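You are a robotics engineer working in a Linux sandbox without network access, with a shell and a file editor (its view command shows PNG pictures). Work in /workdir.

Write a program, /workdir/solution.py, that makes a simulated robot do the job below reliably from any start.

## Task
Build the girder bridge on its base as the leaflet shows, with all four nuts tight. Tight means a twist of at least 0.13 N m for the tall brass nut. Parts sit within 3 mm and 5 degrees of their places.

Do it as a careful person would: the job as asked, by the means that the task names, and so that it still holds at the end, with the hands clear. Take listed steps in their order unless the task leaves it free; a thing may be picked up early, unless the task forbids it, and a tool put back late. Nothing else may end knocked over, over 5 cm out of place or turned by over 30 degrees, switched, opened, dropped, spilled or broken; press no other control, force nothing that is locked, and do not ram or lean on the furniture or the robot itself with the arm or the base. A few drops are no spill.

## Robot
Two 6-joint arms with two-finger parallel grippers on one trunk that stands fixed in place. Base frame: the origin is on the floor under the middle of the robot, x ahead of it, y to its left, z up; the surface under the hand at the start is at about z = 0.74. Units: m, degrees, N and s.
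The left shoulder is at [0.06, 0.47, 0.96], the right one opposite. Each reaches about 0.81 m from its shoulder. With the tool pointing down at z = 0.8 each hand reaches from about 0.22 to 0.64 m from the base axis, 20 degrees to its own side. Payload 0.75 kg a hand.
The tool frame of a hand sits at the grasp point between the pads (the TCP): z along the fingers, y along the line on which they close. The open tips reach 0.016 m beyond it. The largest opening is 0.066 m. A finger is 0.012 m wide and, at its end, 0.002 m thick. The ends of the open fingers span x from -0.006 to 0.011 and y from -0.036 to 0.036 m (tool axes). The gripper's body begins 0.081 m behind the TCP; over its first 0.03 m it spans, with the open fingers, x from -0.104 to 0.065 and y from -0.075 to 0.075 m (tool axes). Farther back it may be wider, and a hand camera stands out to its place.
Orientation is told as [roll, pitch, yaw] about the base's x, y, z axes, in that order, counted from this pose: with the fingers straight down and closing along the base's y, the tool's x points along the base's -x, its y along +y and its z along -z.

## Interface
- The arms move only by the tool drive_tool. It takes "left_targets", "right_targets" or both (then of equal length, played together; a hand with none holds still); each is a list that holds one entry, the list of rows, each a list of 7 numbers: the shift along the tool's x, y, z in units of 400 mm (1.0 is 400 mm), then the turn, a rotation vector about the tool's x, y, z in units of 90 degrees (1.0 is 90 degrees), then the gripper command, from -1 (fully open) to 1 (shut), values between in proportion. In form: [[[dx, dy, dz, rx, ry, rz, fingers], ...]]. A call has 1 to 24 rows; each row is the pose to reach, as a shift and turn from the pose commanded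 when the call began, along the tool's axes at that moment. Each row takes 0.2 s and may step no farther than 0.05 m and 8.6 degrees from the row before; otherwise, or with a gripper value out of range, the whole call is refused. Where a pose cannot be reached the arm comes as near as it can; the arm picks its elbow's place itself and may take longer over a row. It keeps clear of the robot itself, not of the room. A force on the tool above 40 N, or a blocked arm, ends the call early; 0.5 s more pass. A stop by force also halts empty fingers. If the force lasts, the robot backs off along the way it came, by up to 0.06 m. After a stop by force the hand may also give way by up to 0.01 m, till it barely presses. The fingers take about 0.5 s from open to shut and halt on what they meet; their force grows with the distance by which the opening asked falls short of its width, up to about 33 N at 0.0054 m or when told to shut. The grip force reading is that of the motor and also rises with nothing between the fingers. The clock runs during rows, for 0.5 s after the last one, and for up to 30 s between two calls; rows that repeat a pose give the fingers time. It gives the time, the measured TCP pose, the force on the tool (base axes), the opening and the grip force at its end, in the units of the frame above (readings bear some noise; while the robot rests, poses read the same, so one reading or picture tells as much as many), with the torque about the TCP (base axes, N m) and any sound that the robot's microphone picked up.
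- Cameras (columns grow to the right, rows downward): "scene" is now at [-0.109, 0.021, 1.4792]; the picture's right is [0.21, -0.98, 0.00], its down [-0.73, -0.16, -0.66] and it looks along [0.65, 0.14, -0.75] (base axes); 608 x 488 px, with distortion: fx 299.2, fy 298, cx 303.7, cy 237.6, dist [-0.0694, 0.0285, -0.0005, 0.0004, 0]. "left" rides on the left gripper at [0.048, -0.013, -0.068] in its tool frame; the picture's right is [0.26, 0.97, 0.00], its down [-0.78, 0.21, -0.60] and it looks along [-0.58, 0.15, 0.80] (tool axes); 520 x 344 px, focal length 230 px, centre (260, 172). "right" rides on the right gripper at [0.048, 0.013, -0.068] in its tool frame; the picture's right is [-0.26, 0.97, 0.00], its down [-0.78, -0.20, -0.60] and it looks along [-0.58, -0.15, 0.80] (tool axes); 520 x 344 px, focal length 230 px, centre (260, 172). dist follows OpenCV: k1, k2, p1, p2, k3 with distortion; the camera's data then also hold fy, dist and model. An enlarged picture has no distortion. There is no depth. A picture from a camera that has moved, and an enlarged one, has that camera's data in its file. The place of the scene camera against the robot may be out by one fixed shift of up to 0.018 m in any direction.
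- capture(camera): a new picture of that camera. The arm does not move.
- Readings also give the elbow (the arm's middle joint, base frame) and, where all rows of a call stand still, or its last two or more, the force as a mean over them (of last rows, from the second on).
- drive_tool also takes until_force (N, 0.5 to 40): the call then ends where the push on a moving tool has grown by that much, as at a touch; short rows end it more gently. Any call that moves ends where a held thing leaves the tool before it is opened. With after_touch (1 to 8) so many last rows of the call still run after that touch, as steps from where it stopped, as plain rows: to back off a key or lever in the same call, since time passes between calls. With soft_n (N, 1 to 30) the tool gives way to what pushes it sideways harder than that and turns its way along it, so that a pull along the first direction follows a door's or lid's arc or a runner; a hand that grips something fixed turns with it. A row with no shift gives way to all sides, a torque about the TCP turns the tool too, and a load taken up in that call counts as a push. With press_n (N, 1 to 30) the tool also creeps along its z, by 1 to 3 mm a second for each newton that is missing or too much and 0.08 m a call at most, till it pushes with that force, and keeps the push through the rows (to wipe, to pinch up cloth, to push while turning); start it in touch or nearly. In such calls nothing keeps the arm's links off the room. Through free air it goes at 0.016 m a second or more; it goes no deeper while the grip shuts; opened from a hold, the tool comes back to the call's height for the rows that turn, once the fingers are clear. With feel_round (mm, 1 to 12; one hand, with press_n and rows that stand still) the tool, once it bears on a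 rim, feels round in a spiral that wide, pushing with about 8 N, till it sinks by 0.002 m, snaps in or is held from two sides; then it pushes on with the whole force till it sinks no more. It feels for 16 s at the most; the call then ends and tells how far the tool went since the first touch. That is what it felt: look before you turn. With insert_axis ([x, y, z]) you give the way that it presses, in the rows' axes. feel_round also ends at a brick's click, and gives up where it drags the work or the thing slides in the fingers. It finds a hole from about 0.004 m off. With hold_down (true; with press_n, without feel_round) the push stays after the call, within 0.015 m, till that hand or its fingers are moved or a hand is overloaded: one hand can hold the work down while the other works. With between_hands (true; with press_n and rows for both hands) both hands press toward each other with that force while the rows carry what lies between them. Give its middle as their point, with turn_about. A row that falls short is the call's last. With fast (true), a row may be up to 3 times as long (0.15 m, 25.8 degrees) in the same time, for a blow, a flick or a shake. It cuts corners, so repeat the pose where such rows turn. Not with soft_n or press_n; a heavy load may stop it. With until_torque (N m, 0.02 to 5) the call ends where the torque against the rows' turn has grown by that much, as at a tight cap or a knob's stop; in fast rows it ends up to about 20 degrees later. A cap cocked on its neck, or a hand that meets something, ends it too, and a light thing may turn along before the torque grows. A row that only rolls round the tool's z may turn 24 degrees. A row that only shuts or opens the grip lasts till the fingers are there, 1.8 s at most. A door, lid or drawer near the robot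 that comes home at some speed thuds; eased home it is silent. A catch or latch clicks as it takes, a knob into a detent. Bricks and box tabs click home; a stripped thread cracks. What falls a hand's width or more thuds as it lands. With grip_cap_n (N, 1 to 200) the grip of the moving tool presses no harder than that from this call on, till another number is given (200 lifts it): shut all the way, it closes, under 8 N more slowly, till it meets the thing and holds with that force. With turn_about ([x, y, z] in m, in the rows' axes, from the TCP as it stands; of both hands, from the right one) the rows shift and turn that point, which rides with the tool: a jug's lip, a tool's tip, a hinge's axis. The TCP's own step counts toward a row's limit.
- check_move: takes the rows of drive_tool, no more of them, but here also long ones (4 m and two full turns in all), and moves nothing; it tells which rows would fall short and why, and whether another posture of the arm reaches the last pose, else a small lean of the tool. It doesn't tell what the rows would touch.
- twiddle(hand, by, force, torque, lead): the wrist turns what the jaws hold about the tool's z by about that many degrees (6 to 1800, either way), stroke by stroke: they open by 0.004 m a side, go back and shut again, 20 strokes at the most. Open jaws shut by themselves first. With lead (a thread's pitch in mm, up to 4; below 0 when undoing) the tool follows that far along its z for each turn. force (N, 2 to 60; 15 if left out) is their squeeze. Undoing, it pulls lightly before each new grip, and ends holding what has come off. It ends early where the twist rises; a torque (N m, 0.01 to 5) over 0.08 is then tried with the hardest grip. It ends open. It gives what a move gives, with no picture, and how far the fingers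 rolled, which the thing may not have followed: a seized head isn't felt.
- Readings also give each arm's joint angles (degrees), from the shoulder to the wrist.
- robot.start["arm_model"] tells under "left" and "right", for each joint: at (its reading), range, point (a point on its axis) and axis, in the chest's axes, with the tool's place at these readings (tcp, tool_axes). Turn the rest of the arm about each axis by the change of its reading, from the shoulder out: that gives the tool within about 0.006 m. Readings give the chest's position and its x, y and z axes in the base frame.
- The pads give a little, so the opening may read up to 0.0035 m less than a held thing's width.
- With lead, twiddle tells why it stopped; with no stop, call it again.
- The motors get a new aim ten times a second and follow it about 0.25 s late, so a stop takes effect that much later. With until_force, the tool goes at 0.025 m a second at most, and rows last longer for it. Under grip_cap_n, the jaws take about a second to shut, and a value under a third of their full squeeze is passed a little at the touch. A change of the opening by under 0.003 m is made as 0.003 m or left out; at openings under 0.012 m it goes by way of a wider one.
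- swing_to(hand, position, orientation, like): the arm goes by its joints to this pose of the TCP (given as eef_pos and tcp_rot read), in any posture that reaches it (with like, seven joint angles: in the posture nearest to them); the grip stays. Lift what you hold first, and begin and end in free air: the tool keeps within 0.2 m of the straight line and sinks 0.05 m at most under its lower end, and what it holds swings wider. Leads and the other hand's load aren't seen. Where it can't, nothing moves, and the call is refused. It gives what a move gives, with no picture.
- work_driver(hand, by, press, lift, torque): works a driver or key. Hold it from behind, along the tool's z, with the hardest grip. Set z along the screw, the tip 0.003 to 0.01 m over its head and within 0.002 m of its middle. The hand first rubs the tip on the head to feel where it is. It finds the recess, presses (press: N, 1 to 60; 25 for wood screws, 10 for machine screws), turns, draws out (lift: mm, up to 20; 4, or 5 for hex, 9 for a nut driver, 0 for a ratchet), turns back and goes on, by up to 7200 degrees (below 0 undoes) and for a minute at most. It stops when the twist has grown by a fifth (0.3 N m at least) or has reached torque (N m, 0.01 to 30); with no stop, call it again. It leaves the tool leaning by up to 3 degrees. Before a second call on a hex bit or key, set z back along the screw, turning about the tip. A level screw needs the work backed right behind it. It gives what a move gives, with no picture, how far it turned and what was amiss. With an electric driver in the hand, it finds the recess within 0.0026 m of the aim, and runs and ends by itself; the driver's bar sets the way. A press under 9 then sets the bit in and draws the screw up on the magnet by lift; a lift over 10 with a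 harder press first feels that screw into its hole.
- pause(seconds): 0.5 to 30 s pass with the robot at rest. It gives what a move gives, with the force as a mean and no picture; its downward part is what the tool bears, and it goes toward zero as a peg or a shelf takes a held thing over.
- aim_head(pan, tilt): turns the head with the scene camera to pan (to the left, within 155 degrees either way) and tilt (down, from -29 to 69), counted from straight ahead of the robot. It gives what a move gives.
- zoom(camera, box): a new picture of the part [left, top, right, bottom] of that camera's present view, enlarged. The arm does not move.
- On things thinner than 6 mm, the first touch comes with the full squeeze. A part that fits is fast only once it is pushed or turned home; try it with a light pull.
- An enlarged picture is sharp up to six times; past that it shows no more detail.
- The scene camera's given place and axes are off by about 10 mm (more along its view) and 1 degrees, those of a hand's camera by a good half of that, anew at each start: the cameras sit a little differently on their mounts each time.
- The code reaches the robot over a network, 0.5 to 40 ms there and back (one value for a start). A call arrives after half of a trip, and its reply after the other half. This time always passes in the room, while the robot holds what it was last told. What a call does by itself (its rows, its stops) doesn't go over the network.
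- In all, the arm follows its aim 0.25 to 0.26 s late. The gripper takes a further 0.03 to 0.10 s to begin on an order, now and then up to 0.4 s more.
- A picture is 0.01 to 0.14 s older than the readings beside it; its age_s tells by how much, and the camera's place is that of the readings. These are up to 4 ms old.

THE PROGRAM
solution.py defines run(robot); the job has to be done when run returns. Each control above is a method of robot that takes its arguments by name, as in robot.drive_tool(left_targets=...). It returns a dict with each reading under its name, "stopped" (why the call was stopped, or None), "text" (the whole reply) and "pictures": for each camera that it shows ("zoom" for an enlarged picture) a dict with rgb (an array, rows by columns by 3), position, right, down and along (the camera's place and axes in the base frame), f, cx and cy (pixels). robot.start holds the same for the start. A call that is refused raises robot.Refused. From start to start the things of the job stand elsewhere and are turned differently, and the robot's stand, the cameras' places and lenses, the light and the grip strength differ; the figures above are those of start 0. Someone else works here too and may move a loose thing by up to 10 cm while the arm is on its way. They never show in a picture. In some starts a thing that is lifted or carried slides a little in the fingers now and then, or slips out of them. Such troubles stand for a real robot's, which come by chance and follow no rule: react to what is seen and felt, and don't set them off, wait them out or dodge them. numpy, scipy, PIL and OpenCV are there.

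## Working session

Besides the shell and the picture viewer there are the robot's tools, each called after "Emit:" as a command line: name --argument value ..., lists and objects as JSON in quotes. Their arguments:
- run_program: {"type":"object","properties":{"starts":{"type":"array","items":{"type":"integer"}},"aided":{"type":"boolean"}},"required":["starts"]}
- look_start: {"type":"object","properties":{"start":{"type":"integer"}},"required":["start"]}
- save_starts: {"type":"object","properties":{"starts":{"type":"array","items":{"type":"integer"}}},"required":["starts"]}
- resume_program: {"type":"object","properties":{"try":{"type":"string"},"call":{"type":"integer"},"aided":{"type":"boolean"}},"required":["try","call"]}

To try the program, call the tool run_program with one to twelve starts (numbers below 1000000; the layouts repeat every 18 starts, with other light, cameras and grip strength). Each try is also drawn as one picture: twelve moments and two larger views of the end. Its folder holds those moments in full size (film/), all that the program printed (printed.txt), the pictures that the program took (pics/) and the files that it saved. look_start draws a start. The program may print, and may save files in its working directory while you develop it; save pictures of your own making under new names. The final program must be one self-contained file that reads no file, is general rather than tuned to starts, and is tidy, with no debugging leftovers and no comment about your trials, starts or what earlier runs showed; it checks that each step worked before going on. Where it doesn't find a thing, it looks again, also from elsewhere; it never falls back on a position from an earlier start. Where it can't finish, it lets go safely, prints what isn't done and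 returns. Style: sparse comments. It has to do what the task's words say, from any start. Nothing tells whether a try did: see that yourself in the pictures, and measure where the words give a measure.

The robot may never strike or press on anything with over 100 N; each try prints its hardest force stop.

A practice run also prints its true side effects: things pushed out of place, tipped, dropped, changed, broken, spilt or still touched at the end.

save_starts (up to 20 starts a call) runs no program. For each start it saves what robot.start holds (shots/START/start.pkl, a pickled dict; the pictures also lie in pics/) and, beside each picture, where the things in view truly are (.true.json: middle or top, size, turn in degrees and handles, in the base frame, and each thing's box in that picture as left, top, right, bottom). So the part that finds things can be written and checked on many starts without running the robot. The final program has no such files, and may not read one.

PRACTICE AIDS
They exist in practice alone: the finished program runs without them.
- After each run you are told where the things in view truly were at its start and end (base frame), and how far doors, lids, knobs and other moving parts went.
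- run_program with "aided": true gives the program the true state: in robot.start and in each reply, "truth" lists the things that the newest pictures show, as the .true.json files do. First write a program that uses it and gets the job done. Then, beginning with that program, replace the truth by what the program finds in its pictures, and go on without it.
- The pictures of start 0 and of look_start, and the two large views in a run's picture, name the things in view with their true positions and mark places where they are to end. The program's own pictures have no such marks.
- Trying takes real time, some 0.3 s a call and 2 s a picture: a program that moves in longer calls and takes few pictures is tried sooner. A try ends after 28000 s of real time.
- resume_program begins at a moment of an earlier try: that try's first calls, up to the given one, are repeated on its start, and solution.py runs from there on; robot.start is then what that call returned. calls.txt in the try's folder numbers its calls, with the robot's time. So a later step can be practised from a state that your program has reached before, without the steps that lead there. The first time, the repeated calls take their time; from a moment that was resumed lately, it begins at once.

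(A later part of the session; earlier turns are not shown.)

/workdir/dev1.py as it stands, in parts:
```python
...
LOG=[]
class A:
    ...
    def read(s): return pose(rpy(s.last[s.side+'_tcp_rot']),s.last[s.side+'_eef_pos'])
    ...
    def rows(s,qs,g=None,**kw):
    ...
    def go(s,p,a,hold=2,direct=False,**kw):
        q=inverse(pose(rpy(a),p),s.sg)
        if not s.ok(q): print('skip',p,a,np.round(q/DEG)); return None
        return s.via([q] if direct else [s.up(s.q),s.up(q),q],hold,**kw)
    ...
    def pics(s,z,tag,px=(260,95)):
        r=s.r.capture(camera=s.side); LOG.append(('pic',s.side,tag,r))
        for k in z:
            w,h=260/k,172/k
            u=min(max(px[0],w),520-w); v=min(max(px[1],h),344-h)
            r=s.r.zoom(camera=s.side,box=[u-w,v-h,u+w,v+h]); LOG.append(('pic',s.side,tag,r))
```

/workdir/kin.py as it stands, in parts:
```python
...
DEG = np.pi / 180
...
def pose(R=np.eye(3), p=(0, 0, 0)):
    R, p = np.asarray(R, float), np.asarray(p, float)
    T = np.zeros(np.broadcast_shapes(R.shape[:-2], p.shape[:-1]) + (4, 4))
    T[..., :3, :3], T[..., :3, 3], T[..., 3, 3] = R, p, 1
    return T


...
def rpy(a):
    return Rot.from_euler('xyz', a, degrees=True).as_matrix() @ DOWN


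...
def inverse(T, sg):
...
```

```bash
cd /workdir; cat > solution.py <<'EOF'
import sys; sys.path.insert(0,'/workdir')
from dev1 import *
np.set_printoptions(precision=2,suppress=True,linewidth=170)
BAND=np.array([0.3,0.7,0.45,0.5,0.3,0.45])*DEG
def run(robot):
    L=A(robot,'left');R=A(robot,'right')
    R.go([0.33,-0.4,1.0],[0,0,0])
    p0=np.array([0.47,0.09,0.92]); a=[0,-20,-50]
    L.go(p0,a)
    rng=np.random.default_rng(1)
    def q(): return inverse(L.read(),1)
    for method in ('int','comp','dith1','dith2','dith3'):
        E=[]
        for k in range(7):
            T=pose(rpy(np.array(a)+rng.normal(size=3)*0.7),p0+rng.normal(size=3)*0.003); qd=inverse(T,1); errs=[]
            bias=np.zeros(6)
            for it in range(4 if method in('int','comp') else 2):
                e=qd-q()
                if method=='int': L.rows([L.q+e]*2)
                elif method=='comp':
                    lag=L.q-q(); s=np.sign(e)
                    want=np.where(np.abs(e)<0.04*DEG,lag*0.7,s*np.maximum(lag*s,0.8*BAND))
                    L.rows([qd+want]*2)
                else:
                    if it: bias+=e
                    amp={'dith1':np.linspace(2.5,0,12),'dith2':np.repeat(np.linspace(1.8,0,9),2),'dith3':np.linspace(1.8,0.5,20)}[method]
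                    sg=(-1)**(np.arange(len(amp))//(2 if method=='dith2' else 1))
                    L.rows([qd+bias+BAND*x for x in amp*sg]+[qd+bias])
                errs.append(np.linalg.norm(L.read()[:3,3]-T[:3,3])*1e3)
                LOG.append(('err',method,it,qd,q(),L.q.copy()))
            E.append(errs); L.pics((1.6,),'base')
        print(method,np.array(E).T)
    pickle.dump(LOG,open('log.pkl','wb'))
EOF
```

```text
(no output)
```

Emit:
run_program --starts '[0,1,2,5]'

```text
start 0: the program crashed; ended at 58 s after 87 calls; force stops 0; side effects: none; picture: runs/006_start0/film.png
truly, at the start (base frame, m): bridge base middle [0.528, -0.025, 0.798], turned -90.0 degrees; cream pier middle [0.651, 0.213, 0.758], turned 172.0 degrees; cream pier middle [0.695, 0.276, 0.758], turned -94.0 degrees; cream pier middle [0.559, 0.312, 0.758], turned -140.0 degrees; cream pier middle [0.624, 0.13, 0.758], turned 175.0 degrees; green cross girder middle [0.527, 0.168, 0.75], turned 3.0 degrees; green cross girder middle [0.368, 0.154, 0.75], turned -14.0 degrees; blue bridge deck middle [0.413, -0.025, 0.746], turned -90.0 degrees; red side truss middle [0.352, -0.072, 0.77], turned 83.0 degrees; red side truss middle [0.284, 0.038, 0.77], turned 91.0 degrees; yellow top tie middle [0.3, 0.303, 0.746], turned -102.0 degrees; yellow top tie middle [0.406, 0.326, 0.746], turned -105.0 degrees; yellow top tie middle [0.744, 0.364, 0.746], turned 18.0 degrees; yellow top tie middle [0.351, 0.269, 0.746], turned -88.0 degrees; tall brass nut middle [0.476, -0.239, 0.745], turned 135.0 degrees; tall brass nut middle [0.542, -0.232, 0.745], turned -141.0 degrees
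truly, at the end (base frame, m): bridge base middle [0.528, -0.025, 0.798], turned -90.0 degrees; cream pier middle [0.651, 0.213, 0.758], turned 172.0 degrees; cream pier middle [0.695, 0.276, 0.758], turned -94.0 degrees; cream pier middle [0.559, 0.312, 0.758], turned -140.0 degrees; cream pier middle [0.624, 0.13, 0.758], turned 175.0 degrees; green cross girder middle [0.527, 0.168, 0.75], turned 3.0 degrees; green cross girder middle [0.368, 0.154, 0.75], turned -14.0 degrees; blue bridge deck middle [0.413, -0.025, 0.746], turned -90.0 degrees; red side truss middle [0.352, -0.072, 0.77], turned 83.0 degrees; red side truss middle [0.284, 0.038, 0.77], turned 91.0 degrees; yellow top tie middle [0.3, 0.303, 0.746], turned -102.0 degrees; yellow top tie middle [0.406, 0.326, 0.746], turned -105.0 degrees; yellow top tie middle [0.744, 0.364, 0.746], turned 18.0 degrees; yellow top tie middle [0.351, 0.269, 0.746], turned -88.0 degrees; tall brass nut middle [0.476, -0.239, 0.745], turned 135.0 degrees; tall brass nut middle [0.542, -0.232, 0.745], turned -141.0 degrees
int [[4.45 8.74 1.81 2.73 3.34 4.83 2.82]
 [7.31 3.58 3.95 1.87 2.05 0.47 2.45]
 [3.01 0.58 4.85 0.53 2.1  3.2  2.64]
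 [1.76 2.14 4.7  0.69 2.3  1.51 3.25]]
comp [[3.45 3.66 2.14 2.15 3.61 3.79 1.2 ]
 [2.64 2.35 3.85 0.92 2.1  4.05 2.57]
 [2.67 1.67 2.98 1.76 1.68 3.81 1.54]
 [4.28 2.13 2.64 4.95 2.02 2.36 1.43]]
Traceback (most recent call last):
  File "solution.py", line 28, in run
    L.rows([qd+bias+BAND*x for x in amp*sg]+[qd+bias])
    ~~~~~~^^^^^^^^^^^^^^^^^^^^^^^^^^^^^^^^^^^^^^^^^^^^
  File "/workdir/dev1.py", line 18, in rows
    r=s.r.drive_tool(**{s.side+'_targets':[rows]},**kw); q0=s.q; s.q=np.array(q); s.last=r
Refused: row 2 steps farther than a row can; nothing moved

start 1: the program crashed; ended at 60 s after 87 calls; force stops 0; side effects: none; picture: runs/006_start1/film.png
truly, at the start (base frame, m): bridge base middle [0.543, -0.115, 0.798], turned -85.0 degrees; cream pier middle [0.573, 0.189, 0.758], turned -136.0 degrees; cream pier middle [0.627, 0.18, 0.758], turned -126.0 degrees; cream pier middle [0.63, 0.082, 0.758], turned -1.0 degrees; cream pier middle [0.665, 0.285, 0.758], turned 13.0 degrees; green cross girder middle [0.553, 0.096, 0.75], turned -144.0 degrees; green cross girder middle [0.397, 0.104, 0.75], turned 5.0 degrees; blue bridge deck middle [0.418, -0.07, 0.746], turned -88.0 degrees; red side truss middle [0.338, -0.086, 0.77], turned -90.0 degrees; red side truss middle [0.292, -0.135, 0.77], turned -92.0 degrees; yellow top tie middle [0.384, 0.288, 0.746], turned -43.0 degrees; yellow top tie middle [0.476, 0.195, 0.746], turned 152.0 degrees; yellow top tie middle [0.276, 0.286, 0.746], turned 102.0 degrees; yellow top tie middle [0.507, 0.293, 0.746], turned 44.0 degrees; tall brass nut middle [0.65, -0.357, 0.745], turned -58.0 degrees; tall brass nut middle [0.6, -0.334, 0.745], turned 54.0 degrees
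truly, at the end (base frame, m): bridge base middle [0.543, -0.115, 0.798], turned -85.0 degrees; cream pier middle [0.573, 0.189, 0.758], turned -136.0 degrees; cream pier middle [0.627, 0.18, 0.758], turned -126.0 degrees; cream pier middle [0.63, 0.082, 0.758], turned -1.0 degrees; cream pier middle [0.665, 0.285, 0.758], turned 13.0 degrees; green cross girder middle [0.553, 0.096, 0.75], turned -144.0 degrees; green cross girder middle [0.397, 0.104, 0.75], turned 5.0 degrees; blue bridge deck middle [0.418, -0.07, 0.746], turned -88.0 degrees; red side truss middle [0.338, -0.086, 0.77], turned -90.0 degrees; red side truss middle [0.292, -0.135, 0.77], turned -92.0 degrees; yellow top tie middle [0.384, 0.288, 0.746], turned -43.0 degrees; yellow top tie middle [0.476, 0.195, 0.746], turned 152.0 degrees; yellow top tie middle [0.276, 0.286, 0.746], turned 102.0 degrees; yellow top tie middle [0.507, 0.293, 0.746], turned 44.0 degrees; tall brass nut middle [0.506, -0.341, 0.745], turned -105.0 degrees; tall brass nut middle [0.65, -0.357, 0.745], turned -58.0 degrees
int [[1.9  5.   2.46 3.85 4.08 7.54 4.95]
 [2.17 1.78 3.35 0.34 3.97 2.03 1.04]
 [2.64 1.11 5.18 1.79 2.28 2.28 0.55]
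 [3.58 1.26 2.34 2.38 1.92 2.41 0.35]]
comp [[6.14 2.94 2.81 2.98 5.01 3.28 3.84]
 [5.48 3.96 4.55 2.22 5.41 6.5  0.4 ]
 [3.07 3.23 3.97 2.8  3.56 4.39 2.26]
 [2.72 1.03 1.29 4.2  2.66 0.57 2.26]]
Traceback (most recent call last):
  File "solution.py", line 28, in run
    L.rows([qd+bias+BAND*x for x in amp*sg]+[qd+bias])
    ~~~~~~^^^^^^^^^^^^^^^^^^^^^^^^^^^^^^^^^^^^^^^^^^^^
  File "/workdir/dev1.py", line 18, in rows
    r=s.r.drive_tool(**{s.side+'_targets':[rows]},**kw); q0=s.q; s.q=np.array(q); s.last=r
Refused: row 2 steps farther than a row can; nothing moved

start 2: the program crashed; ended at 60 s after 87 calls; force stops 0; side effects: none; picture: runs/006_start2/film.png
truly, at the start (base frame, m): bridge base middle [0.53, 0.003, 0.798], turned -86.0 degrees; cream pier middle [0.507, 0.34, 0.758], turned 27.0 degrees; cream pier middle [0.712, 0.279, 0.758], turned -150.0 degrees; cream pier middle [0.555, 0.358, 0.758], turned 76.0 degrees; cream pier middle [0.616, 0.174, 0.758], turned -89.0 degrees; green cross girder middle [0.543, 0.25, 0.75], turned 169.0 degrees; green cross girder middle [0.314, 0.324, 0.75], turned 79.0 degrees; blue bridge deck middle [0.413, 0.025, 0.746], turned -90.0 degrees; red side truss middle [0.35, -0.029, 0.77], turned -91.0 degrees; red side truss middle [0.294, -0.033, 0.77], turned 77.0 degrees; yellow top tie middle [0.722, 0.353, 0.746], turned -152.0 degrees; yellow top tie middle [0.392, 0.217, 0.746], turned -120.0 degrees; yellow top tie middle [0.374, 0.376, 0.746], turned 82.0 degrees; yellow top tie middle [0.439, 0.338, 0.746], turned -82.0 degrees; tall brass nut middle [0.613, -0.219, 0.745], turned 134.0 degrees; tall brass nut middle [0.589, -0.176, 0.745], turned -55.0 degrees
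truly, at the end (base frame, m): bridge base middle [0.53, 0.003, 0.798], turned -86.0 degrees; cream pier middle [0.507, 0.34, 0.758], turned 27.0 degrees; cream pier middle [0.712, 0.279, 0.758], turned -150.0 degrees; cream pier middle [0.555, 0.358, 0.758], turned 76.0 degrees; cream pier middle [0.616, 0.174, 0.758], turned -89.0 degrees; green cross girder middle [0.543, 0.25, 0.75], turned 169.0 degrees; green cross girder middle [0.314, 0.324, 0.75], turned 79.0 degrees; blue bridge deck middle [0.413, 0.025, 0.746], turned -90.0 degrees; red side truss middle [0.35, -0.029, 0.77], turned -91.0 degrees; red side truss middle [0.294, -0.033, 0.77], turned 77.0 degrees; yellow top tie middle [0.722, 0.353, 0.746], turned -152.0 degrees; yellow top tie middle [0.392, 0.217, 0.746], turned -120.0 degrees; yellow top tie middle [0.374, 0.376, 0.746], turned 82.0 degrees; yellow top tie middle [0.439, 0.338, 0.746], turned -82.0 degrees; tall brass nut middle [0.613, -0.219, 0.745], turned 134.0 degrees; tall brass nut middle [0.589, -0.176, 0.745], turned -55.0 degrees
int [[ 2.91  4.02  3.92 15.32  5.53  9.79  3.01]
 [ 2.79  2.49  4.33  5.82  2.55  2.46  2.79]
 [ 1.99  1.59  0.83  3.03  0.76  1.57  4.78]
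 [ 3.3   2.15  0.6   2.56  3.96  0.55  2.32]]
comp [[2.98 1.56 4.11 3.15 3.11 4.26 1.59]
 [4.12 2.61 4.6  5.11 1.54 2.83 0.47]
 [3.38 1.27 2.43 2.38 3.3  3.39 5.46]
 [1.59 2.3  1.23 3.73 2.52 2.35 2.66]]
Traceback (most recent call last):
  File "solution.py", line 28, in run
    L.rows([qd+bias+BAND*x for x in amp*sg]+[qd+bias])
    ~~~~~~^^^^^^^^^^^^^^^^^^^^^^^^^^^^^^^^^^^^^^^^^^^^
  File "/workdir/dev1.py", line 18, in rows
    r=s.r.drive_tool(**{s.side+'_targets':[rows]},**kw); q0=s.q; s.q=np.array(q); s.last=r
Refused: row 2 steps farther than a row can; nothing moved

start 5: the program crashed; ended at 58 s after 87 calls; force stops 0; side effects: none; picture: runs/006_start5/film.png
truly, at the start (base frame, m): bridge base middle [0.528, -0.025, 0.798], turned -90.0 degrees; cream pier middle [0.661, 0.278, 0.758], turned 22.0 degrees; cream pier middle [0.653, -0.042, 0.758], turned -174.0 degrees; cream pier middle [0.285, 0.135, 0.758], turned 174.0 degrees; cream pier middle [0.59, 0.27, 0.758], turned 177.0 degrees; green cross girder middle [0.591, 0.15, 0.75], turned 169.0 degrees; green cross girder middle [0.42, 0.143, 0.75], turned -2.0 degrees; blue bridge deck middle [0.414, -0.036, 0.746], turned -85.0 degrees; red side truss middle [0.348, -0.03, 0.77], turned -88.0 degrees; red side truss middle [0.302, -0.034, 0.77], turned -91.0 degrees; yellow top tie middle [0.326, 0.222, 0.746], turned -36.0 degrees; yellow top tie middle [0.314, 0.335, 0.746], turned -54.0 degrees; yellow top tie middle [0.458, 0.25, 0.746], turned -53.0 degrees; yellow top tie middle [0.669, 0.376, 0.746], turned 38.0 degrees; tall brass nut middle [0.56, -0.221, 0.745], turned -174.0 degrees; tall brass nut middle [0.517, -0.193, 0.745], turned -129.0 degrees
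truly, at the end (base frame, m): bridge base middle [0.528, -0.025, 0.798], turned -90.0 degrees; cream pier middle [0.661, 0.278, 0.758], turned 22.0 degrees; cream pier middle [0.653, -0.042, 0.758], turned -174.0 degrees; cream pier middle [0.285, 0.135, 0.758], turned 174.0 degrees; cream pier middle [0.59, 0.27, 0.758], turned 177.0 degrees; green cross girder middle [0.591, 0.15, 0.75], turned 169.0 degrees; green cross girder middle [0.42, 0.143, 0.75], turned -2.0 degrees; blue bridge deck middle [0.414, -0.036, 0.746], turned -85.0 degrees; red side truss middle [0.348, -0.03, 0.77], turned -88.0 degrees; red side truss middle [0.302, -0.034, 0.77], turned -91.0 degrees; yellow top tie middle [0.326, 0.222, 0.746], turned -36.0 degrees; yellow top tie middle [0.314, 0.335, 0.746], turned -54.0 degrees; yellow top tie middle [0.458, 0.25, 0.746], turned -53.0 degrees; yellow top tie middle [0.669, 0.376, 0.746], turned 38.0 degrees; tall brass nut middle [0.56, -0.221, 0.745], turned -174.0 degrees; tall brass nut middle [0.517, -0.193, 0.745], turned -129.0 degrees
int [[ 1.48  1.18  3.86  9.22  3.82 10.23  1.97]
 [ 1.47  1.32  2.63  1.48  0.77  0.23  3.34]
 [ 1.9   0.48  3.3   0.78  2.51  0.49  1.87]
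 [ 2.45  0.94  1.32  0.98  1.64  0.49  2.77]]
comp [[4.73 5.64 3.07 2.44 2.4  2.28 3.83]
 [3.31 3.31 2.92 1.79 1.56 2.13 2.6 ]
 [1.03 2.72 4.53 2.75 2.23 1.71 2.73]
 [2.27 2.68 1.01 2.73 1.59 1.79 1.67]]
Traceback (most recent call last):
  File "solution.py", line 28, in run
    L.rows([qd+bias+BAND*x for x in amp*sg]+[qd+bias])
    ~~~~~~^^^^^^^^^^^^^^^^^^^^^^^^^^^^^^^^^^^^^^^^^^^^
  File "/workdir/dev1.py", line 18, in rows
    r=s.r.drive_tool(**{s.side+'_targets':[rows]},**kw); q0=s.q; s.q=np.array(q); s.last=r
Refused: row 2 steps farther than a row can; nothing moved
```

```bash
cd /workdir; ls runs; for d in runs/00[6-9]*; do stat -c '%n %y' $d/solution.py $d/printed.txt; done
```

```text
001_start0
003_start0
004_start0
005_start0
006_start0
006_start1
006_start2
006_start5
runs/006_start0/solution.py 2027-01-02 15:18:58.242072061 +0000
runs/006_start0/printed.txt 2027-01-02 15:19:50.468061758 +0000
runs/006_start1/solution.py 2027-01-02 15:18:58.147289707 +0000
runs/006_start1/printed.txt 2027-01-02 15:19:51.476061795 +0000
runs/006_start2/solution.py 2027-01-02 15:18:58.265253770 +0000
runs/006_start2/printed.txt 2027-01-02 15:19:51.984061814 +0000
runs/006_start5/solution.py 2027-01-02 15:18:57.718073922 +0000
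runs/006_start5/printed.txt 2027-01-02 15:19:50.284061752 +0000
```

```bash
cd /workdir; cat > solution.py <<'EOF'
import sys; sys.path.insert(0,'/workdir')
from dev1 import *
np.set_printoptions(precision=2,suppress=True,linewidth=170)
BAND=np.array([0.3,0.7,0.45,0.5,0.3,0.45])*DEG
def run(robot):
    L=A(robot,'left');R=A(robot,'right')
    R.go([0.33,-0.4,1.0],[0,0,0])
    p0=np.array([0.47,0.09,0.92]); a=[0,-20,-50]
    L.go(p0,a)
    rng=np.random.default_rng(1)
    def q(): return inverse(L.read(),1)
    q0=L.q.copy()
    for x in list(np.arange(0,2.1,.125))+list(np.arange(2,-1,-.125)):
        L.rows([q0+x*BAND*[1,1,1,1,1,1]]); LOG.append(('ramp',L.q-q0,q()-q0))
    for k in range(3):
        L.rows([L.q]*10); LOG.append(('ramp',L.q-q0,q()-q0))
    for method in ('dith1','dith2','dith3','dith4'):
        E=[]
        for k in range(6):
            T=pose(rpy(np.array(a)+rng.normal(size=3)*0.7),p0+rng.normal(size=3)*0.003); qd=inverse(T,1); errs=[]
            bias=np.zeros(6)
            for it in range(2):
                e=qd-q()
                if it: bias+=e
                amp={'dith1':np.linspace(1.6,0,12),'dith2':np.repeat(np.linspace(1.5,0,9),2),'dith3':np.linspace(1.6,0.5,20),'dith4':np.repeat(np.linspace(1.3,0.6,7),3)}[method]
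                sg=(-1)**(np.arange(len(amp))//{'dith2':2,'dith4':3}.get(method,1))
                L.rows([qd+bias]+[qd+bias+BAND*x*[1,1,-1,1,-1,1] for x in amp*sg]+[qd+bias])
                errs.append(np.linalg.norm(L.read()[:3,3]-T[:3,3])*1e3)
                LOG.append(('err',method,it,qd,q(),L.q.copy()))
            E.append(errs); L.pics((1.6,),'base')
        print(method,*np.array(E).T)
    pickle.dump(LOG,open('log.pkl','wb'))
EOF
```

```text
(no output)
```

Emit:
run_program --starts '[0,2]'

```text
start 0: the program ran to its end; ended at 258 s after 142 calls; force stops 0; side effects: none; picture: runs/007_start0/film.png
truly, at the start (base frame, m): bridge base middle [0.528, -0.025, 0.798], turned -90.0 degrees; cream pier middle [0.651, 0.213, 0.758], turned 172.0 degrees; cream pier middle [0.695, 0.276, 0.758], turned -94.0 degrees; cream pier middle [0.559, 0.312, 0.758], turned -140.0 degrees; cream pier middle [0.624, 0.13, 0.758], turned 175.0 degrees; green cross girder middle [0.527, 0.168, 0.75], turned 3.0 degrees; green cross girder middle [0.368, 0.154, 0.75], turned -14.0 degrees; blue bridge deck middle [0.413, -0.025, 0.746], turned -90.0 degrees; red side truss middle [0.352, -0.072, 0.77], turned 83.0 degrees; red side truss middle [0.284, 0.038, 0.77], turned 91.0 degrees; yellow top tie middle [0.3, 0.303, 0.746], turned -102.0 degrees; yellow top tie middle [0.406, 0.326, 0.746], turned -105.0 degrees; yellow top tie middle [0.744, 0.364, 0.746], turned 18.0 degrees; yellow top tie middle [0.351, 0.269, 0.746], turned -88.0 degrees; tall brass nut middle [0.476, -0.239, 0.745], turned 135.0 degrees; tall brass nut middle [0.542, -0.232, 0.745], turned -141.0 degrees
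truly, at the end (base frame, m): bridge base middle [0.528, -0.025, 0.798], turned -90.0 degrees; cream pier middle [0.651, 0.213, 0.758], turned 172.0 degrees; cream pier middle [0.695, 0.276, 0.758], turned -94.0 degrees; cream pier middle [0.559, 0.312, 0.758], turned -140.0 degrees; cream pier middle [0.624, 0.13, 0.758], turned 175.0 degrees; green cross girder middle [0.527, 0.168, 0.75], turned 3.0 degrees; green cross girder middle [0.368, 0.154, 0.75], turned -14.0 degrees; blue bridge deck middle [0.413, -0.025, 0.746], turned -90.0 degrees; red side truss middle [0.352, -0.072, 0.77], turned 83.0 degrees; red side truss middle [0.284, 0.038, 0.77], turned 91.0 degrees; yellow top tie middle [0.3, 0.303, 0.746], turned -102.0 degrees; yellow top tie middle [0.406, 0.326, 0.746], turned -105.0 degrees; yellow top tie middle [0.744, 0.364, 0.746], turned 18.0 degrees; yellow top tie middle [0.351, 0.269, 0.746], turned -88.0 degrees; tall brass nut middle [0.476, -0.239, 0.745], turned 135.0 degrees; tall brass nut middle [0.542, -0.232, 0.745], turned -141.0 degrees
dith1 [7.14 2.2  4.39 6.54 1.49 2.97] [0.99 2.89 4.74 1.97 5.28 1.02]
dith2 [5.49 4.48 4.01 2.99 4.43 2.34] [1.79 2.51 2.45 2.13 1.49 2.09]
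dith3 [3.52 6.57 7.49 1.9  2.16 3.93] [3.92 2.29 1.55 3.51 2.78 3.2 ]
dith4 [3.42 3.13 5.28 4.92 5.16 3.78] [1.92 1.22 1.29 1.67 4.07 1.18]

start 2: the program ran to its end; ended at 262 s after 142 calls; force stops 0; side effects: none; picture: runs/007_start2/film.png
truly, at the start (base frame, m): bridge base middle [0.53, 0.003, 0.798], turned -86.0 degrees; cream pier middle [0.507, 0.34, 0.758], turned 27.0 degrees; cream pier middle [0.712, 0.279, 0.758], turned -150.0 degrees; cream pier middle [0.555, 0.358, 0.758], turned 76.0 degrees; cream pier middle [0.616, 0.174, 0.758], turned -89.0 degrees; green cross girder middle [0.543, 0.25, 0.75], turned 169.0 degrees; green cross girder middle [0.314, 0.324, 0.75], turned 79.0 degrees; blue bridge deck middle [0.413, 0.025, 0.746], turned -90.0 degrees; red side truss middle [0.35, -0.029, 0.77], turned -91.0 degrees; red side truss middle [0.294, -0.033, 0.77], turned 77.0 degrees; yellow top tie middle [0.722, 0.353, 0.746], turned -152.0 degrees; yellow top tie middle [0.392, 0.217, 0.746], turned -120.0 degrees; yellow top tie middle [0.374, 0.376, 0.746], turned 82.0 degrees; yellow top tie middle [0.439, 0.338, 0.746], turned -82.0 degrees; tall brass nut middle [0.613, -0.219, 0.745], turned 134.0 degrees; tall brass nut middle [0.589, -0.176, 0.745], turned -55.0 degrees
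truly, at the end (base frame, m): bridge base middle [0.53, 0.003, 0.798], turned -86.0 degrees; cream pier middle [0.507, 0.34, 0.758], turned 27.0 degrees; cream pier middle [0.712, 0.279, 0.758], turned -150.0 degrees; cream pier middle [0.555, 0.358, 0.758], turned 76.0 degrees; cream pier middle [0.616, 0.174, 0.758], turned -89.0 degrees; green cross girder middle [0.543, 0.25, 0.75], turned 169.0 degrees; green cross girder middle [0.314, 0.324, 0.75], turned 79.0 degrees; blue bridge deck middle [0.413, 0.025, 0.746], turned -90.0 degrees; red side truss middle [0.35, -0.029, 0.77], turned -91.0 degrees; red side truss middle [0.294, -0.033, 0.77], turned 77.0 degrees; yellow top tie middle [0.722, 0.353, 0.746], turned -152.0 degrees; yellow top tie middle [0.392, 0.217, 0.746], turned -120.0 degrees; yellow top tie middle [0.374, 0.376, 0.746], turned 82.0 degrees; yellow top tie middle [0.439, 0.338, 0.746], turned -82.0 degrees; tall brass nut middle [0.613, -0.219, 0.745], turned 134.0 degrees; tall brass nut middle [0.589, -0.176, 0.745], turned -55.0 degrees
dith1 [9.34 4.36 4.43 8.55 4.08 4.46] [2.04 5.64 4.93 2.89 5.13 2.32]
dith2 [5.49 4.18 5.68 6.8  6.51 5.43] [1.93 3.81 0.46 2.33 3.06 2.02]
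dith3 [4.19 3.95 9.57 2.74 4.42 3.47] [4.57 5.27 2.55 6.48 3.29 4.53]
dith4 [7.6  6.14 4.88 4.73 4.59 5.49] [1.38 3.25 2.61 3.17 1.42 2.26]
```

```bash
cd /workdir; cat > t8.py <<'EOF'
from kin import *
import pickle
np.set_printoptions(precision=2,suppress=True,linewidth=170)
L=pickle.load(open('runs/007_start0/log.pkl','rb'))
for e in L:
    if e[0]=='ramp': print(e[1]/DEG,e[2]/DEG)
for e in L:
    if e[0]=='err' and e[1] in ('dith2','dith3'): print(e[1],e[2],(e[4]-e[3])/DEG,(e[4]-e[5])/DEG)
EOF
python3 t8.py
```

```text
[0. 0. 0. 0. 0. 0.] [ 0.11 -0.07 -0.21  0.1   0.7   0.34]
[0.04 0.09 0.06 0.06 0.04 0.06] [ 0.1  -0.07 -0.2   0.04  0.38  0.37]
[0.08 0.18 0.11 0.13 0.08 0.11] [ 0.1  -0.1  -0.12  0.07  0.24  0.35]
[0.11 0.26 0.17 0.19 0.11 0.17] [ 0.13 -0.1  -0.09  0.01  0.19  0.5 ]
[0.15 0.35 0.22 0.25 0.15 0.23] [ 0.11  0.14 -0.04  0.22  0.64  0.45]
[0.19 0.44 0.28 0.31 0.19 0.28] [ 0.11  0.15 -0.07  0.22  0.65  0.44]
[0.22 0.52 0.34 0.37 0.22 0.34] [0.1  0.1  0.09 0.27 0.35 0.4 ]
[0.26 0.61 0.39 0.44 0.26 0.39] [0.13 0.19 0.19 0.25 0.67 0.54]
[0.3  0.7  0.45 0.5  0.3  0.45] [0.1  0.34 0.17 0.35 0.74 0.44]
[0.34 0.79 0.51 0.56 0.34 0.51] [0.11 0.43 0.2  0.77 0.59 0.39]
[0.38 0.88 0.56 0.63 0.38 0.56] [0.12 0.43 0.29 0.86 0.5  0.44]
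[0.41 0.96 0.62 0.69 0.41 0.62] [0.09 0.46 0.62 0.86 0.24 0.39]
[0.45 1.05 0.67 0.75 0.45 0.67] [0.16 0.75 0.57 0.81 0.8  0.49]
[0.49 1.14 0.73 0.81 0.49 0.73] [0.2  0.7  0.67 0.82 0.65 0.51]
[0.52 1.23 0.79 0.88 0.52 0.79] [0.24 0.81 0.6  0.85 0.41 0.52]
[0.56 1.31 0.84 0.94 0.56 0.84] [0.29 0.96 0.78 0.92 0.79 0.62]
[0.6 1.4 0.9 1.  0.6 0.9] [0.28 0.93 0.89 0.96 0.51 0.58]
[0.6 1.4 0.9 1.  0.6 0.9] [0.28 0.93 0.89 0.96 0.51 0.58]
[0.56 1.31 0.84 0.94 0.56 0.84] [0.28 0.99 0.77 0.94 0.67 0.61]
[0.52 1.23 0.79 0.88 0.52 0.79] [0.31 0.99 0.79 0.89 0.85 0.66]
[0.49 1.14 0.73 0.81 0.49 0.73] [0.29 0.97 0.84 0.98 0.43 0.58]
[0.45 1.05 0.67 0.75 0.45 0.67] [0.29 1.   0.76 0.96 0.58 0.6 ]
[0.41 0.96 0.62 0.69 0.41 0.62] [0.31 1.01 0.73 0.91 0.79 0.65]
[0.38 0.88 0.56 0.63 0.38 0.56] [0.32 1.05 0.44 0.56 0.8  0.59]
[0.34 0.79 0.51 0.56 0.34 0.51] [0.31 1.03 0.36 0.62 1.01 0.64]
[0.3  0.7  0.45 0.5  0.3  0.45] [0.31 0.95 0.48 0.64 0.26 0.62]
[0.26 0.61 0.39 0.44 0.26 0.39] [0.32 0.96 0.46 0.62 0.36 0.64]
[0.22 0.52 0.34 0.37 0.22 0.34] [0.33 1.   0.33 0.57 0.65 0.69]
[0.19 0.44 0.28 0.31 0.19 0.28] [0.31 1.   0.32 0.63 0.37 0.62]
[0.15 0.35 0.22 0.25 0.15 0.23] [0.32 1.02 0.2  0.61 0.57 0.66]
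[0.11 0.26 0.17 0.19 0.11 0.17] [0.34 0.99 0.17 0.54 0.23 0.14]
[0.08 0.18 0.11 0.13 0.08 0.11] [0.37 0.96 0.21 0.41 0.2  0.25]
[0.04 0.09 0.06 0.06 0.04 0.06] [0.38 1.   0.11 0.4  0.45 0.17]
[0. 0. 0. 0. 0. 0.] [ 0.32  1.05 -0.07 -0.01  0.64  0.17]
[-0.04 -0.09 -0.06 -0.06 -0.04 -0.06] [ 0.28  1.06 -0.37  0.01  0.83  0.13]
[-0.08 -0.18 -0.11 -0.13 -0.08 -0.11] [ 0.26  1.   -0.21  0.05  0.23 -0.01]
[-0.11 -0.26 -0.17 -0.19 -0.11 -0.17] [ 0.18  0.97 -0.23  0.07  0.27 -0.09]
[-0.15 -0.35 -0.22 -0.25 -0.15 -0.23] [ 0.14  0.89 -0.22  0.03  0.04 -0.11]
[-0.19 -0.44 -0.28 -0.31 -0.19 -0.28] [ 0.12  0.94 -0.32  0.01  0.19 -0.12]
[-0.22 -0.52 -0.34 -0.38 -0.22 -0.34] [ 0.03  0.71 -0.32  0.    0.22 -0.28]
[-0.26 -0.61 -0.39 -0.44 -0.26 -0.39] [-0.03  0.72 -0.53  0.04  0.33 -0.34]
[-0.26 -0.61 -0.39 -0.44 -0.26 -0.39] [-0.03  0.72 -0.53  0.04  0.33 -0.34]
[-0.26 -0.61 -0.39 -0.44 -0.26 -0.39] [-0.03  0.72 -0.53  0.04  0.33 -0.34]
[-0.26 -0.61 -0.39 -0.44 -0.26 -0.39] [-0.03  0.72 -0.53  0.04  0.33 -0.34]
dith2 0 [ 0.03  0.61 -0.15  0.19  0.33  0.07] [ 0.03  0.61 -0.15  0.19  0.33  0.07]
dith2 1 [-0.12 -0.22  0.09  0.28 -0.08 -0.29] [-0.08  0.38 -0.06  0.47  0.25 -0.22]
dith2 0 [ 0.05  0.43 -0.08  0.11  0.44  0.03] [ 0.05  0.43 -0.08  0.11  0.44  0.03]
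dith2 1 [-0.18  0.21 -0.24 -0.1  -0.12 -0.32] [-0.13  0.63 -0.32  0.01  0.32 -0.29]
dith2 0 [-0.01  0.64 -0.43  0.01  0.37  0.04] [-0.01  0.64 -0.43  0.01  0.37  0.04]
dith2 1 [ 0.06 -0.04  0.26  0.1   0.17 -0.12] [ 0.05  0.6  -0.17  0.11  0.54 -0.08]
dith2 0 [ 0.01  0.57 -0.52  0.06  0.51 -0.08] [ 0.01  0.57 -0.52  0.06  0.51 -0.08]
dith2 1 [-0.08 -0.22  0.52  0.29 -0.12 -0.02] [-0.07  0.35  0.01  0.36  0.39 -0.09]
dith2 0 [ 0.04  0.53 -0.22  0.26  0.45 -0.14] [ 0.04  0.53 -0.22  0.26  0.45 -0.14]
dith2 1 [-0.11 -0.06  0.2  -0.12 -0.25 -0.05] [-0.07  0.47 -0.03  0.14  0.2  -0.19]
dith2 0 [ 0.02  0.25 -0.03  0.03  0.06 -0.06] [ 0.02  0.25 -0.03  0.03  0.06 -0.06]
dith2 1 [ 0.03  0.25 -0.11  0.    0.24 -0.02] [ 0.05  0.5  -0.15  0.03  0.3  -0.08]
dith3 0 [-0.05  0.42 -0.17  0.06  0.34 -0.07] [-0.05  0.42 -0.17  0.06  0.34 -0.07]
dith3 1 [ 0.03  0.4   0.04  0.12 -0.25 -0.04] [-0.02  0.82 -0.13  0.18  0.09 -0.11]
dith3 0 [ 0.01  0.75 -0.15  0.22  0.15  0.01] [ 0.01  0.75 -0.15  0.22  0.15  0.01]
dith3 1 [ 0.01  0.26 -0.1  -0.11  0.25 -0.07] [ 0.02  1.   -0.25  0.11  0.4  -0.06]
dith3 0 [ 0.11  0.84 -0.16  0.2   0.07  0.  ] [ 0.11  0.84 -0.16  0.2   0.07  0.  ]
dith3 1 [-0.03  0.15 -0.12 -0.35  0.15  0.12] [ 0.08  0.99 -0.28 -0.15  0.22  0.13]
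dith3 0 [-0.01  0.27 -0.17  0.18  0.25 -0.06] [-0.01  0.27 -0.17  0.18  0.25 -0.06]
dith3 1 [ 0.01  0.32  0.05 -0.09  0.05  0.11] [ 0.    0.59 -0.12  0.09  0.3   0.05]
dith3 0 [-0.04  0.39 -0.39 -0.03  0.58  0.07] [-0.04  0.39 -0.39 -0.03  0.58  0.07]
dith3 1 [ 0.03  0.21  0.07  0.08  0.12 -0.12] [-0.01  0.6  -0.32  0.04  0.7  -0.05]
dith3 0 [ 0.1   0.58 -0.42  0.13  0.49 -0.03] [ 0.1   0.58 -0.42  0.13  0.49 -0.03]
dith3 1 [-0.03  0.18  0.28  0.   -0.33 -0.01] [ 0.07  0.76 -0.13  0.13  0.15 -0.04]
```

```bash
cd /workdir && ls && cat kin.py && cat dev1.py
```

```text
__pycache__
dev0.py
dev1.py
geo.pkl
geo.py
geofit.pkl
geofit2.pkl
kin.py
mont.py
pics
runs
shots
solution.py
start0
t1.py
t2.py
t3.py
t4.py
t5.py
t6.py
t7.py
t8.py
v
vis.py
import numpy as np
from scipy.spatial.transform import Rotation as Rot

DEG = np.pi / 180
DOWN = np.diag([-1.0, 1.0, -1.0])
UPPER, FORE, TOOL = np.hypot(0.06, 0.3), 0.3, 0.1998
KINK = np.arctan2(0.06, 0.3)
LOW = np.array([-175, -104, 12, -175, 0, -175]) * DEG
HIGH = np.array([175, 70, 178, 175, 126, 175]) * DEG
FLANGE = np.array([[0.0, 0, 1], [0, 1, 0], [-1, 0, 0]])


def spin(axis, angle):
    c, s = np.cos(angle), np.sin(angle)
    i, j = (axis + 1) % 3, (axis + 2) % 3
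    R = np.zeros(np.shape(angle) + (3, 3))
    R[..., axis, axis] = 1
    R[..., i, i] = R[..., j, j] = c
    R[..., j, i], R[..., i, j] = s, -s
    return R


def pose(R=np.eye(3), p=(0, 0, 0)):
    R, p = np.asarray(R, float), np.asarray(p, float)
    T = np.zeros(np.broadcast_shapes(R.shape[:-2], p.shape[:-1]) + (4, 4))
    T[..., :3, :3], T[..., :3, 3], T[..., 3, 3] = R, p, 1
    return T


def inv(T):
    Rt = np.swapaxes(T[..., :3, :3], -1, -2)
    return pose(Rt, -(Rt @ T[..., :3, 3:])[..., 0])


def apply(T, P):
    return P @ np.swapaxes(T[..., :3, :3], -1, -2) + T[..., None, :3, 3] if np.ndim(P) > 1 else T[..., :3, :3] @ P + T[..., :3, 3]


def rpy(a):
    return Rot.from_euler('xyz', a, degrees=True).as_matrix() @ DOWN


def forward(q, sg):
    q = np.asarray(q)
    R = spin(2, -sg * q[..., 0]) @ spin(1, q[..., 1])
    p = np.array([0.06, 0.47 * sg, 0.96]) + R @ [0.06, 0, 0.3]
    R = R @ spin(1, q[..., 2] - np.pi / 2)
    p = p + FORE * R[..., 0]
    R = R @ spin(0, -sg * q[..., 3]) @ spin(1, q[..., 4]) @ spin(0, -sg * q[..., 5]) @ FLANGE
    return pose(R, p + TOOL * R[..., 2])


def inverse(T, sg):
    w = T[..., :3, 3] - TOOL * T[..., :3, 2] - [0.06, 0.47 * sg, 0.96]
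    r = np.hypot(w[..., 0], w[..., 1])
    d = np.hypot(r, w[..., 2])
    with np.errstate(invalid='ignore'):
        a = np.arccos((UPPER ** 2 + d * d - FORE ** 2) / (2 * UPPER * d))
        g = np.arccos((UPPER ** 2 + FORE ** 2 - d * d) / (2 * UPPER * FORE))
    az = np.arctan2(w[..., 1], w[..., 0])
    q2 = np.pi / 2 - np.arctan2(w[..., 2], r) - a - KINK
    q3 = np.pi + KINK - g
    M = np.swapaxes(spin(2, az) @ spin(1, q2 + q3 - np.pi / 2), -1, -2) @ T[..., :3, :3] @ FLANGE.T
    q5 = np.arccos(np.clip(M[..., 0, 0], -1, 1))
    q4 = np.arctan2(M[..., 1, 0], -M[..., 2, 0])
    q6 = np.arctan2(M[..., 0, 1], M[..., 0, 2])
    return np.stack([-sg * az, q2, q3, -sg * q4, q5, -sg * q6], -1)
from kin import *
import pickle,time
CAM={'left':(np.array([0.0474,-0.0117,-0.0682]),np.array([[0.2562,0.9666,0],[-0.7756,0.2052,-0.5969],[-0.5769,0.1534,0.8023]])),
     'right':(np.array([0.0474,0.0117,-0.0682]),np.array([[-0.2562,0.9666,0],[-0.7756,-0.2052,-0.5969],[-0.5769,-0.1534,0.8023]]))}
LOG=[]
class A:
    def __init__(s,robot,side):
        s.r=robot;s.side=side;s.sg=1 if side=='left' else -1;s.last=robot.start;s.g=-1
        s.q=inverse(s.read(),s.sg)
    def read(s): return pose(rpy(s.last[s.side+'_tcp_rot']),s.last[s.side+'_eef_pos'])
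    def ok(s,q): return bool(np.all((q>LOW+[0,0,.1,0,.2,0])&(q<HIGH-0.02)))
    def rows(s,qs,g=None,**kw):
        if g is not None: s.g=g
        for i in range(0,len(qs),24):
            T0=inv(forward(s.q,s.sg)); rows=[]
            for q in qs[i:i+24]:
                D=T0@forward(q,s.sg); rows.append([*(D[:3,3]/0.4),*(Rot.from_matrix(D[:3,:3]).as_rotvec()/(np.pi/2)),s.g])
            r=s.r.drive_tool(**{s.side+'_targets':[rows]},**kw); q0=s.q; s.q=np.array(q); s.last=r
            LOG.append(('go',s.side,q0,np.array(qs[i:i+24]),r))
            if r['stopped'] or 'reach' in r['text']: print('!!',r['stopped'],r['text'][-300:])
        return r
    def via(s,wps,hold=0,g=None,step=0.04,**kw):
        qs=[];q0=s.q
        for q in wps:
            P=forward(np.linspace(q0,q,21),s.sg)
            d=np.linalg.norm(np.diff(P[:,:3,3],axis=0),axis=1).max()*20
            w=(Rot.from_matrix(P[:-1,:3,:3]).inv()*Rot.from_matrix(P[1:,:3,:3])).magnitude().max()*20
            n=int(np.ceil(max(d/step,w/(8*DEG),np.abs(q-q0).max()/(10*DEG),1e-6)))
            qs+=list(np.linspace(q0,q,n+1)[1:]);q0=q
        return s.rows(qs+[qs[-1]]*hold,g,**kw)
    def up(s,q):
        q=q.copy()
        while forward(q,s.sg)[2,3]<0.93: q[1]-=0.02
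        return q
    def go(s,p,a,hold=2,direct=False,**kw):
        q=inverse(pose(rpy(a),p),s.sg)
        if not s.ok(q): print('skip',p,a,np.round(q/DEG)); return None
        return s.via([q] if direct else [s.up(s.q),s.up(q),q],hold,**kw)
    def look(s,t,dist,a,px=(260,95),z=(2,),tag=''):
        o,ax=CAM[s.side]; ray=ax.T@np.array([(px[0]-260)/230,(px[1]-172)/230,1]); ray/=np.linalg.norm(ray)
        p=np.array(t)-rpy(a)@(o+dist*ray)
        if s.go(p,a) is None: return
        s.pics(z,tag,px)
    def pics(s,z,tag,px=(260,95)):
        r=s.r.capture(camera=s.side); LOG.append(('pic',s.side,tag,r))
        for k in z:
            w,h=260/k,172/k
            u=min(max(px[0],w),520-w); v=min(max(px[1],h),344-h)
            r=s.r.zoom(camera=s.side,box=[u-w,v-h,u+w,v+h]); LOG.append(('pic',s.side,tag,r))
```

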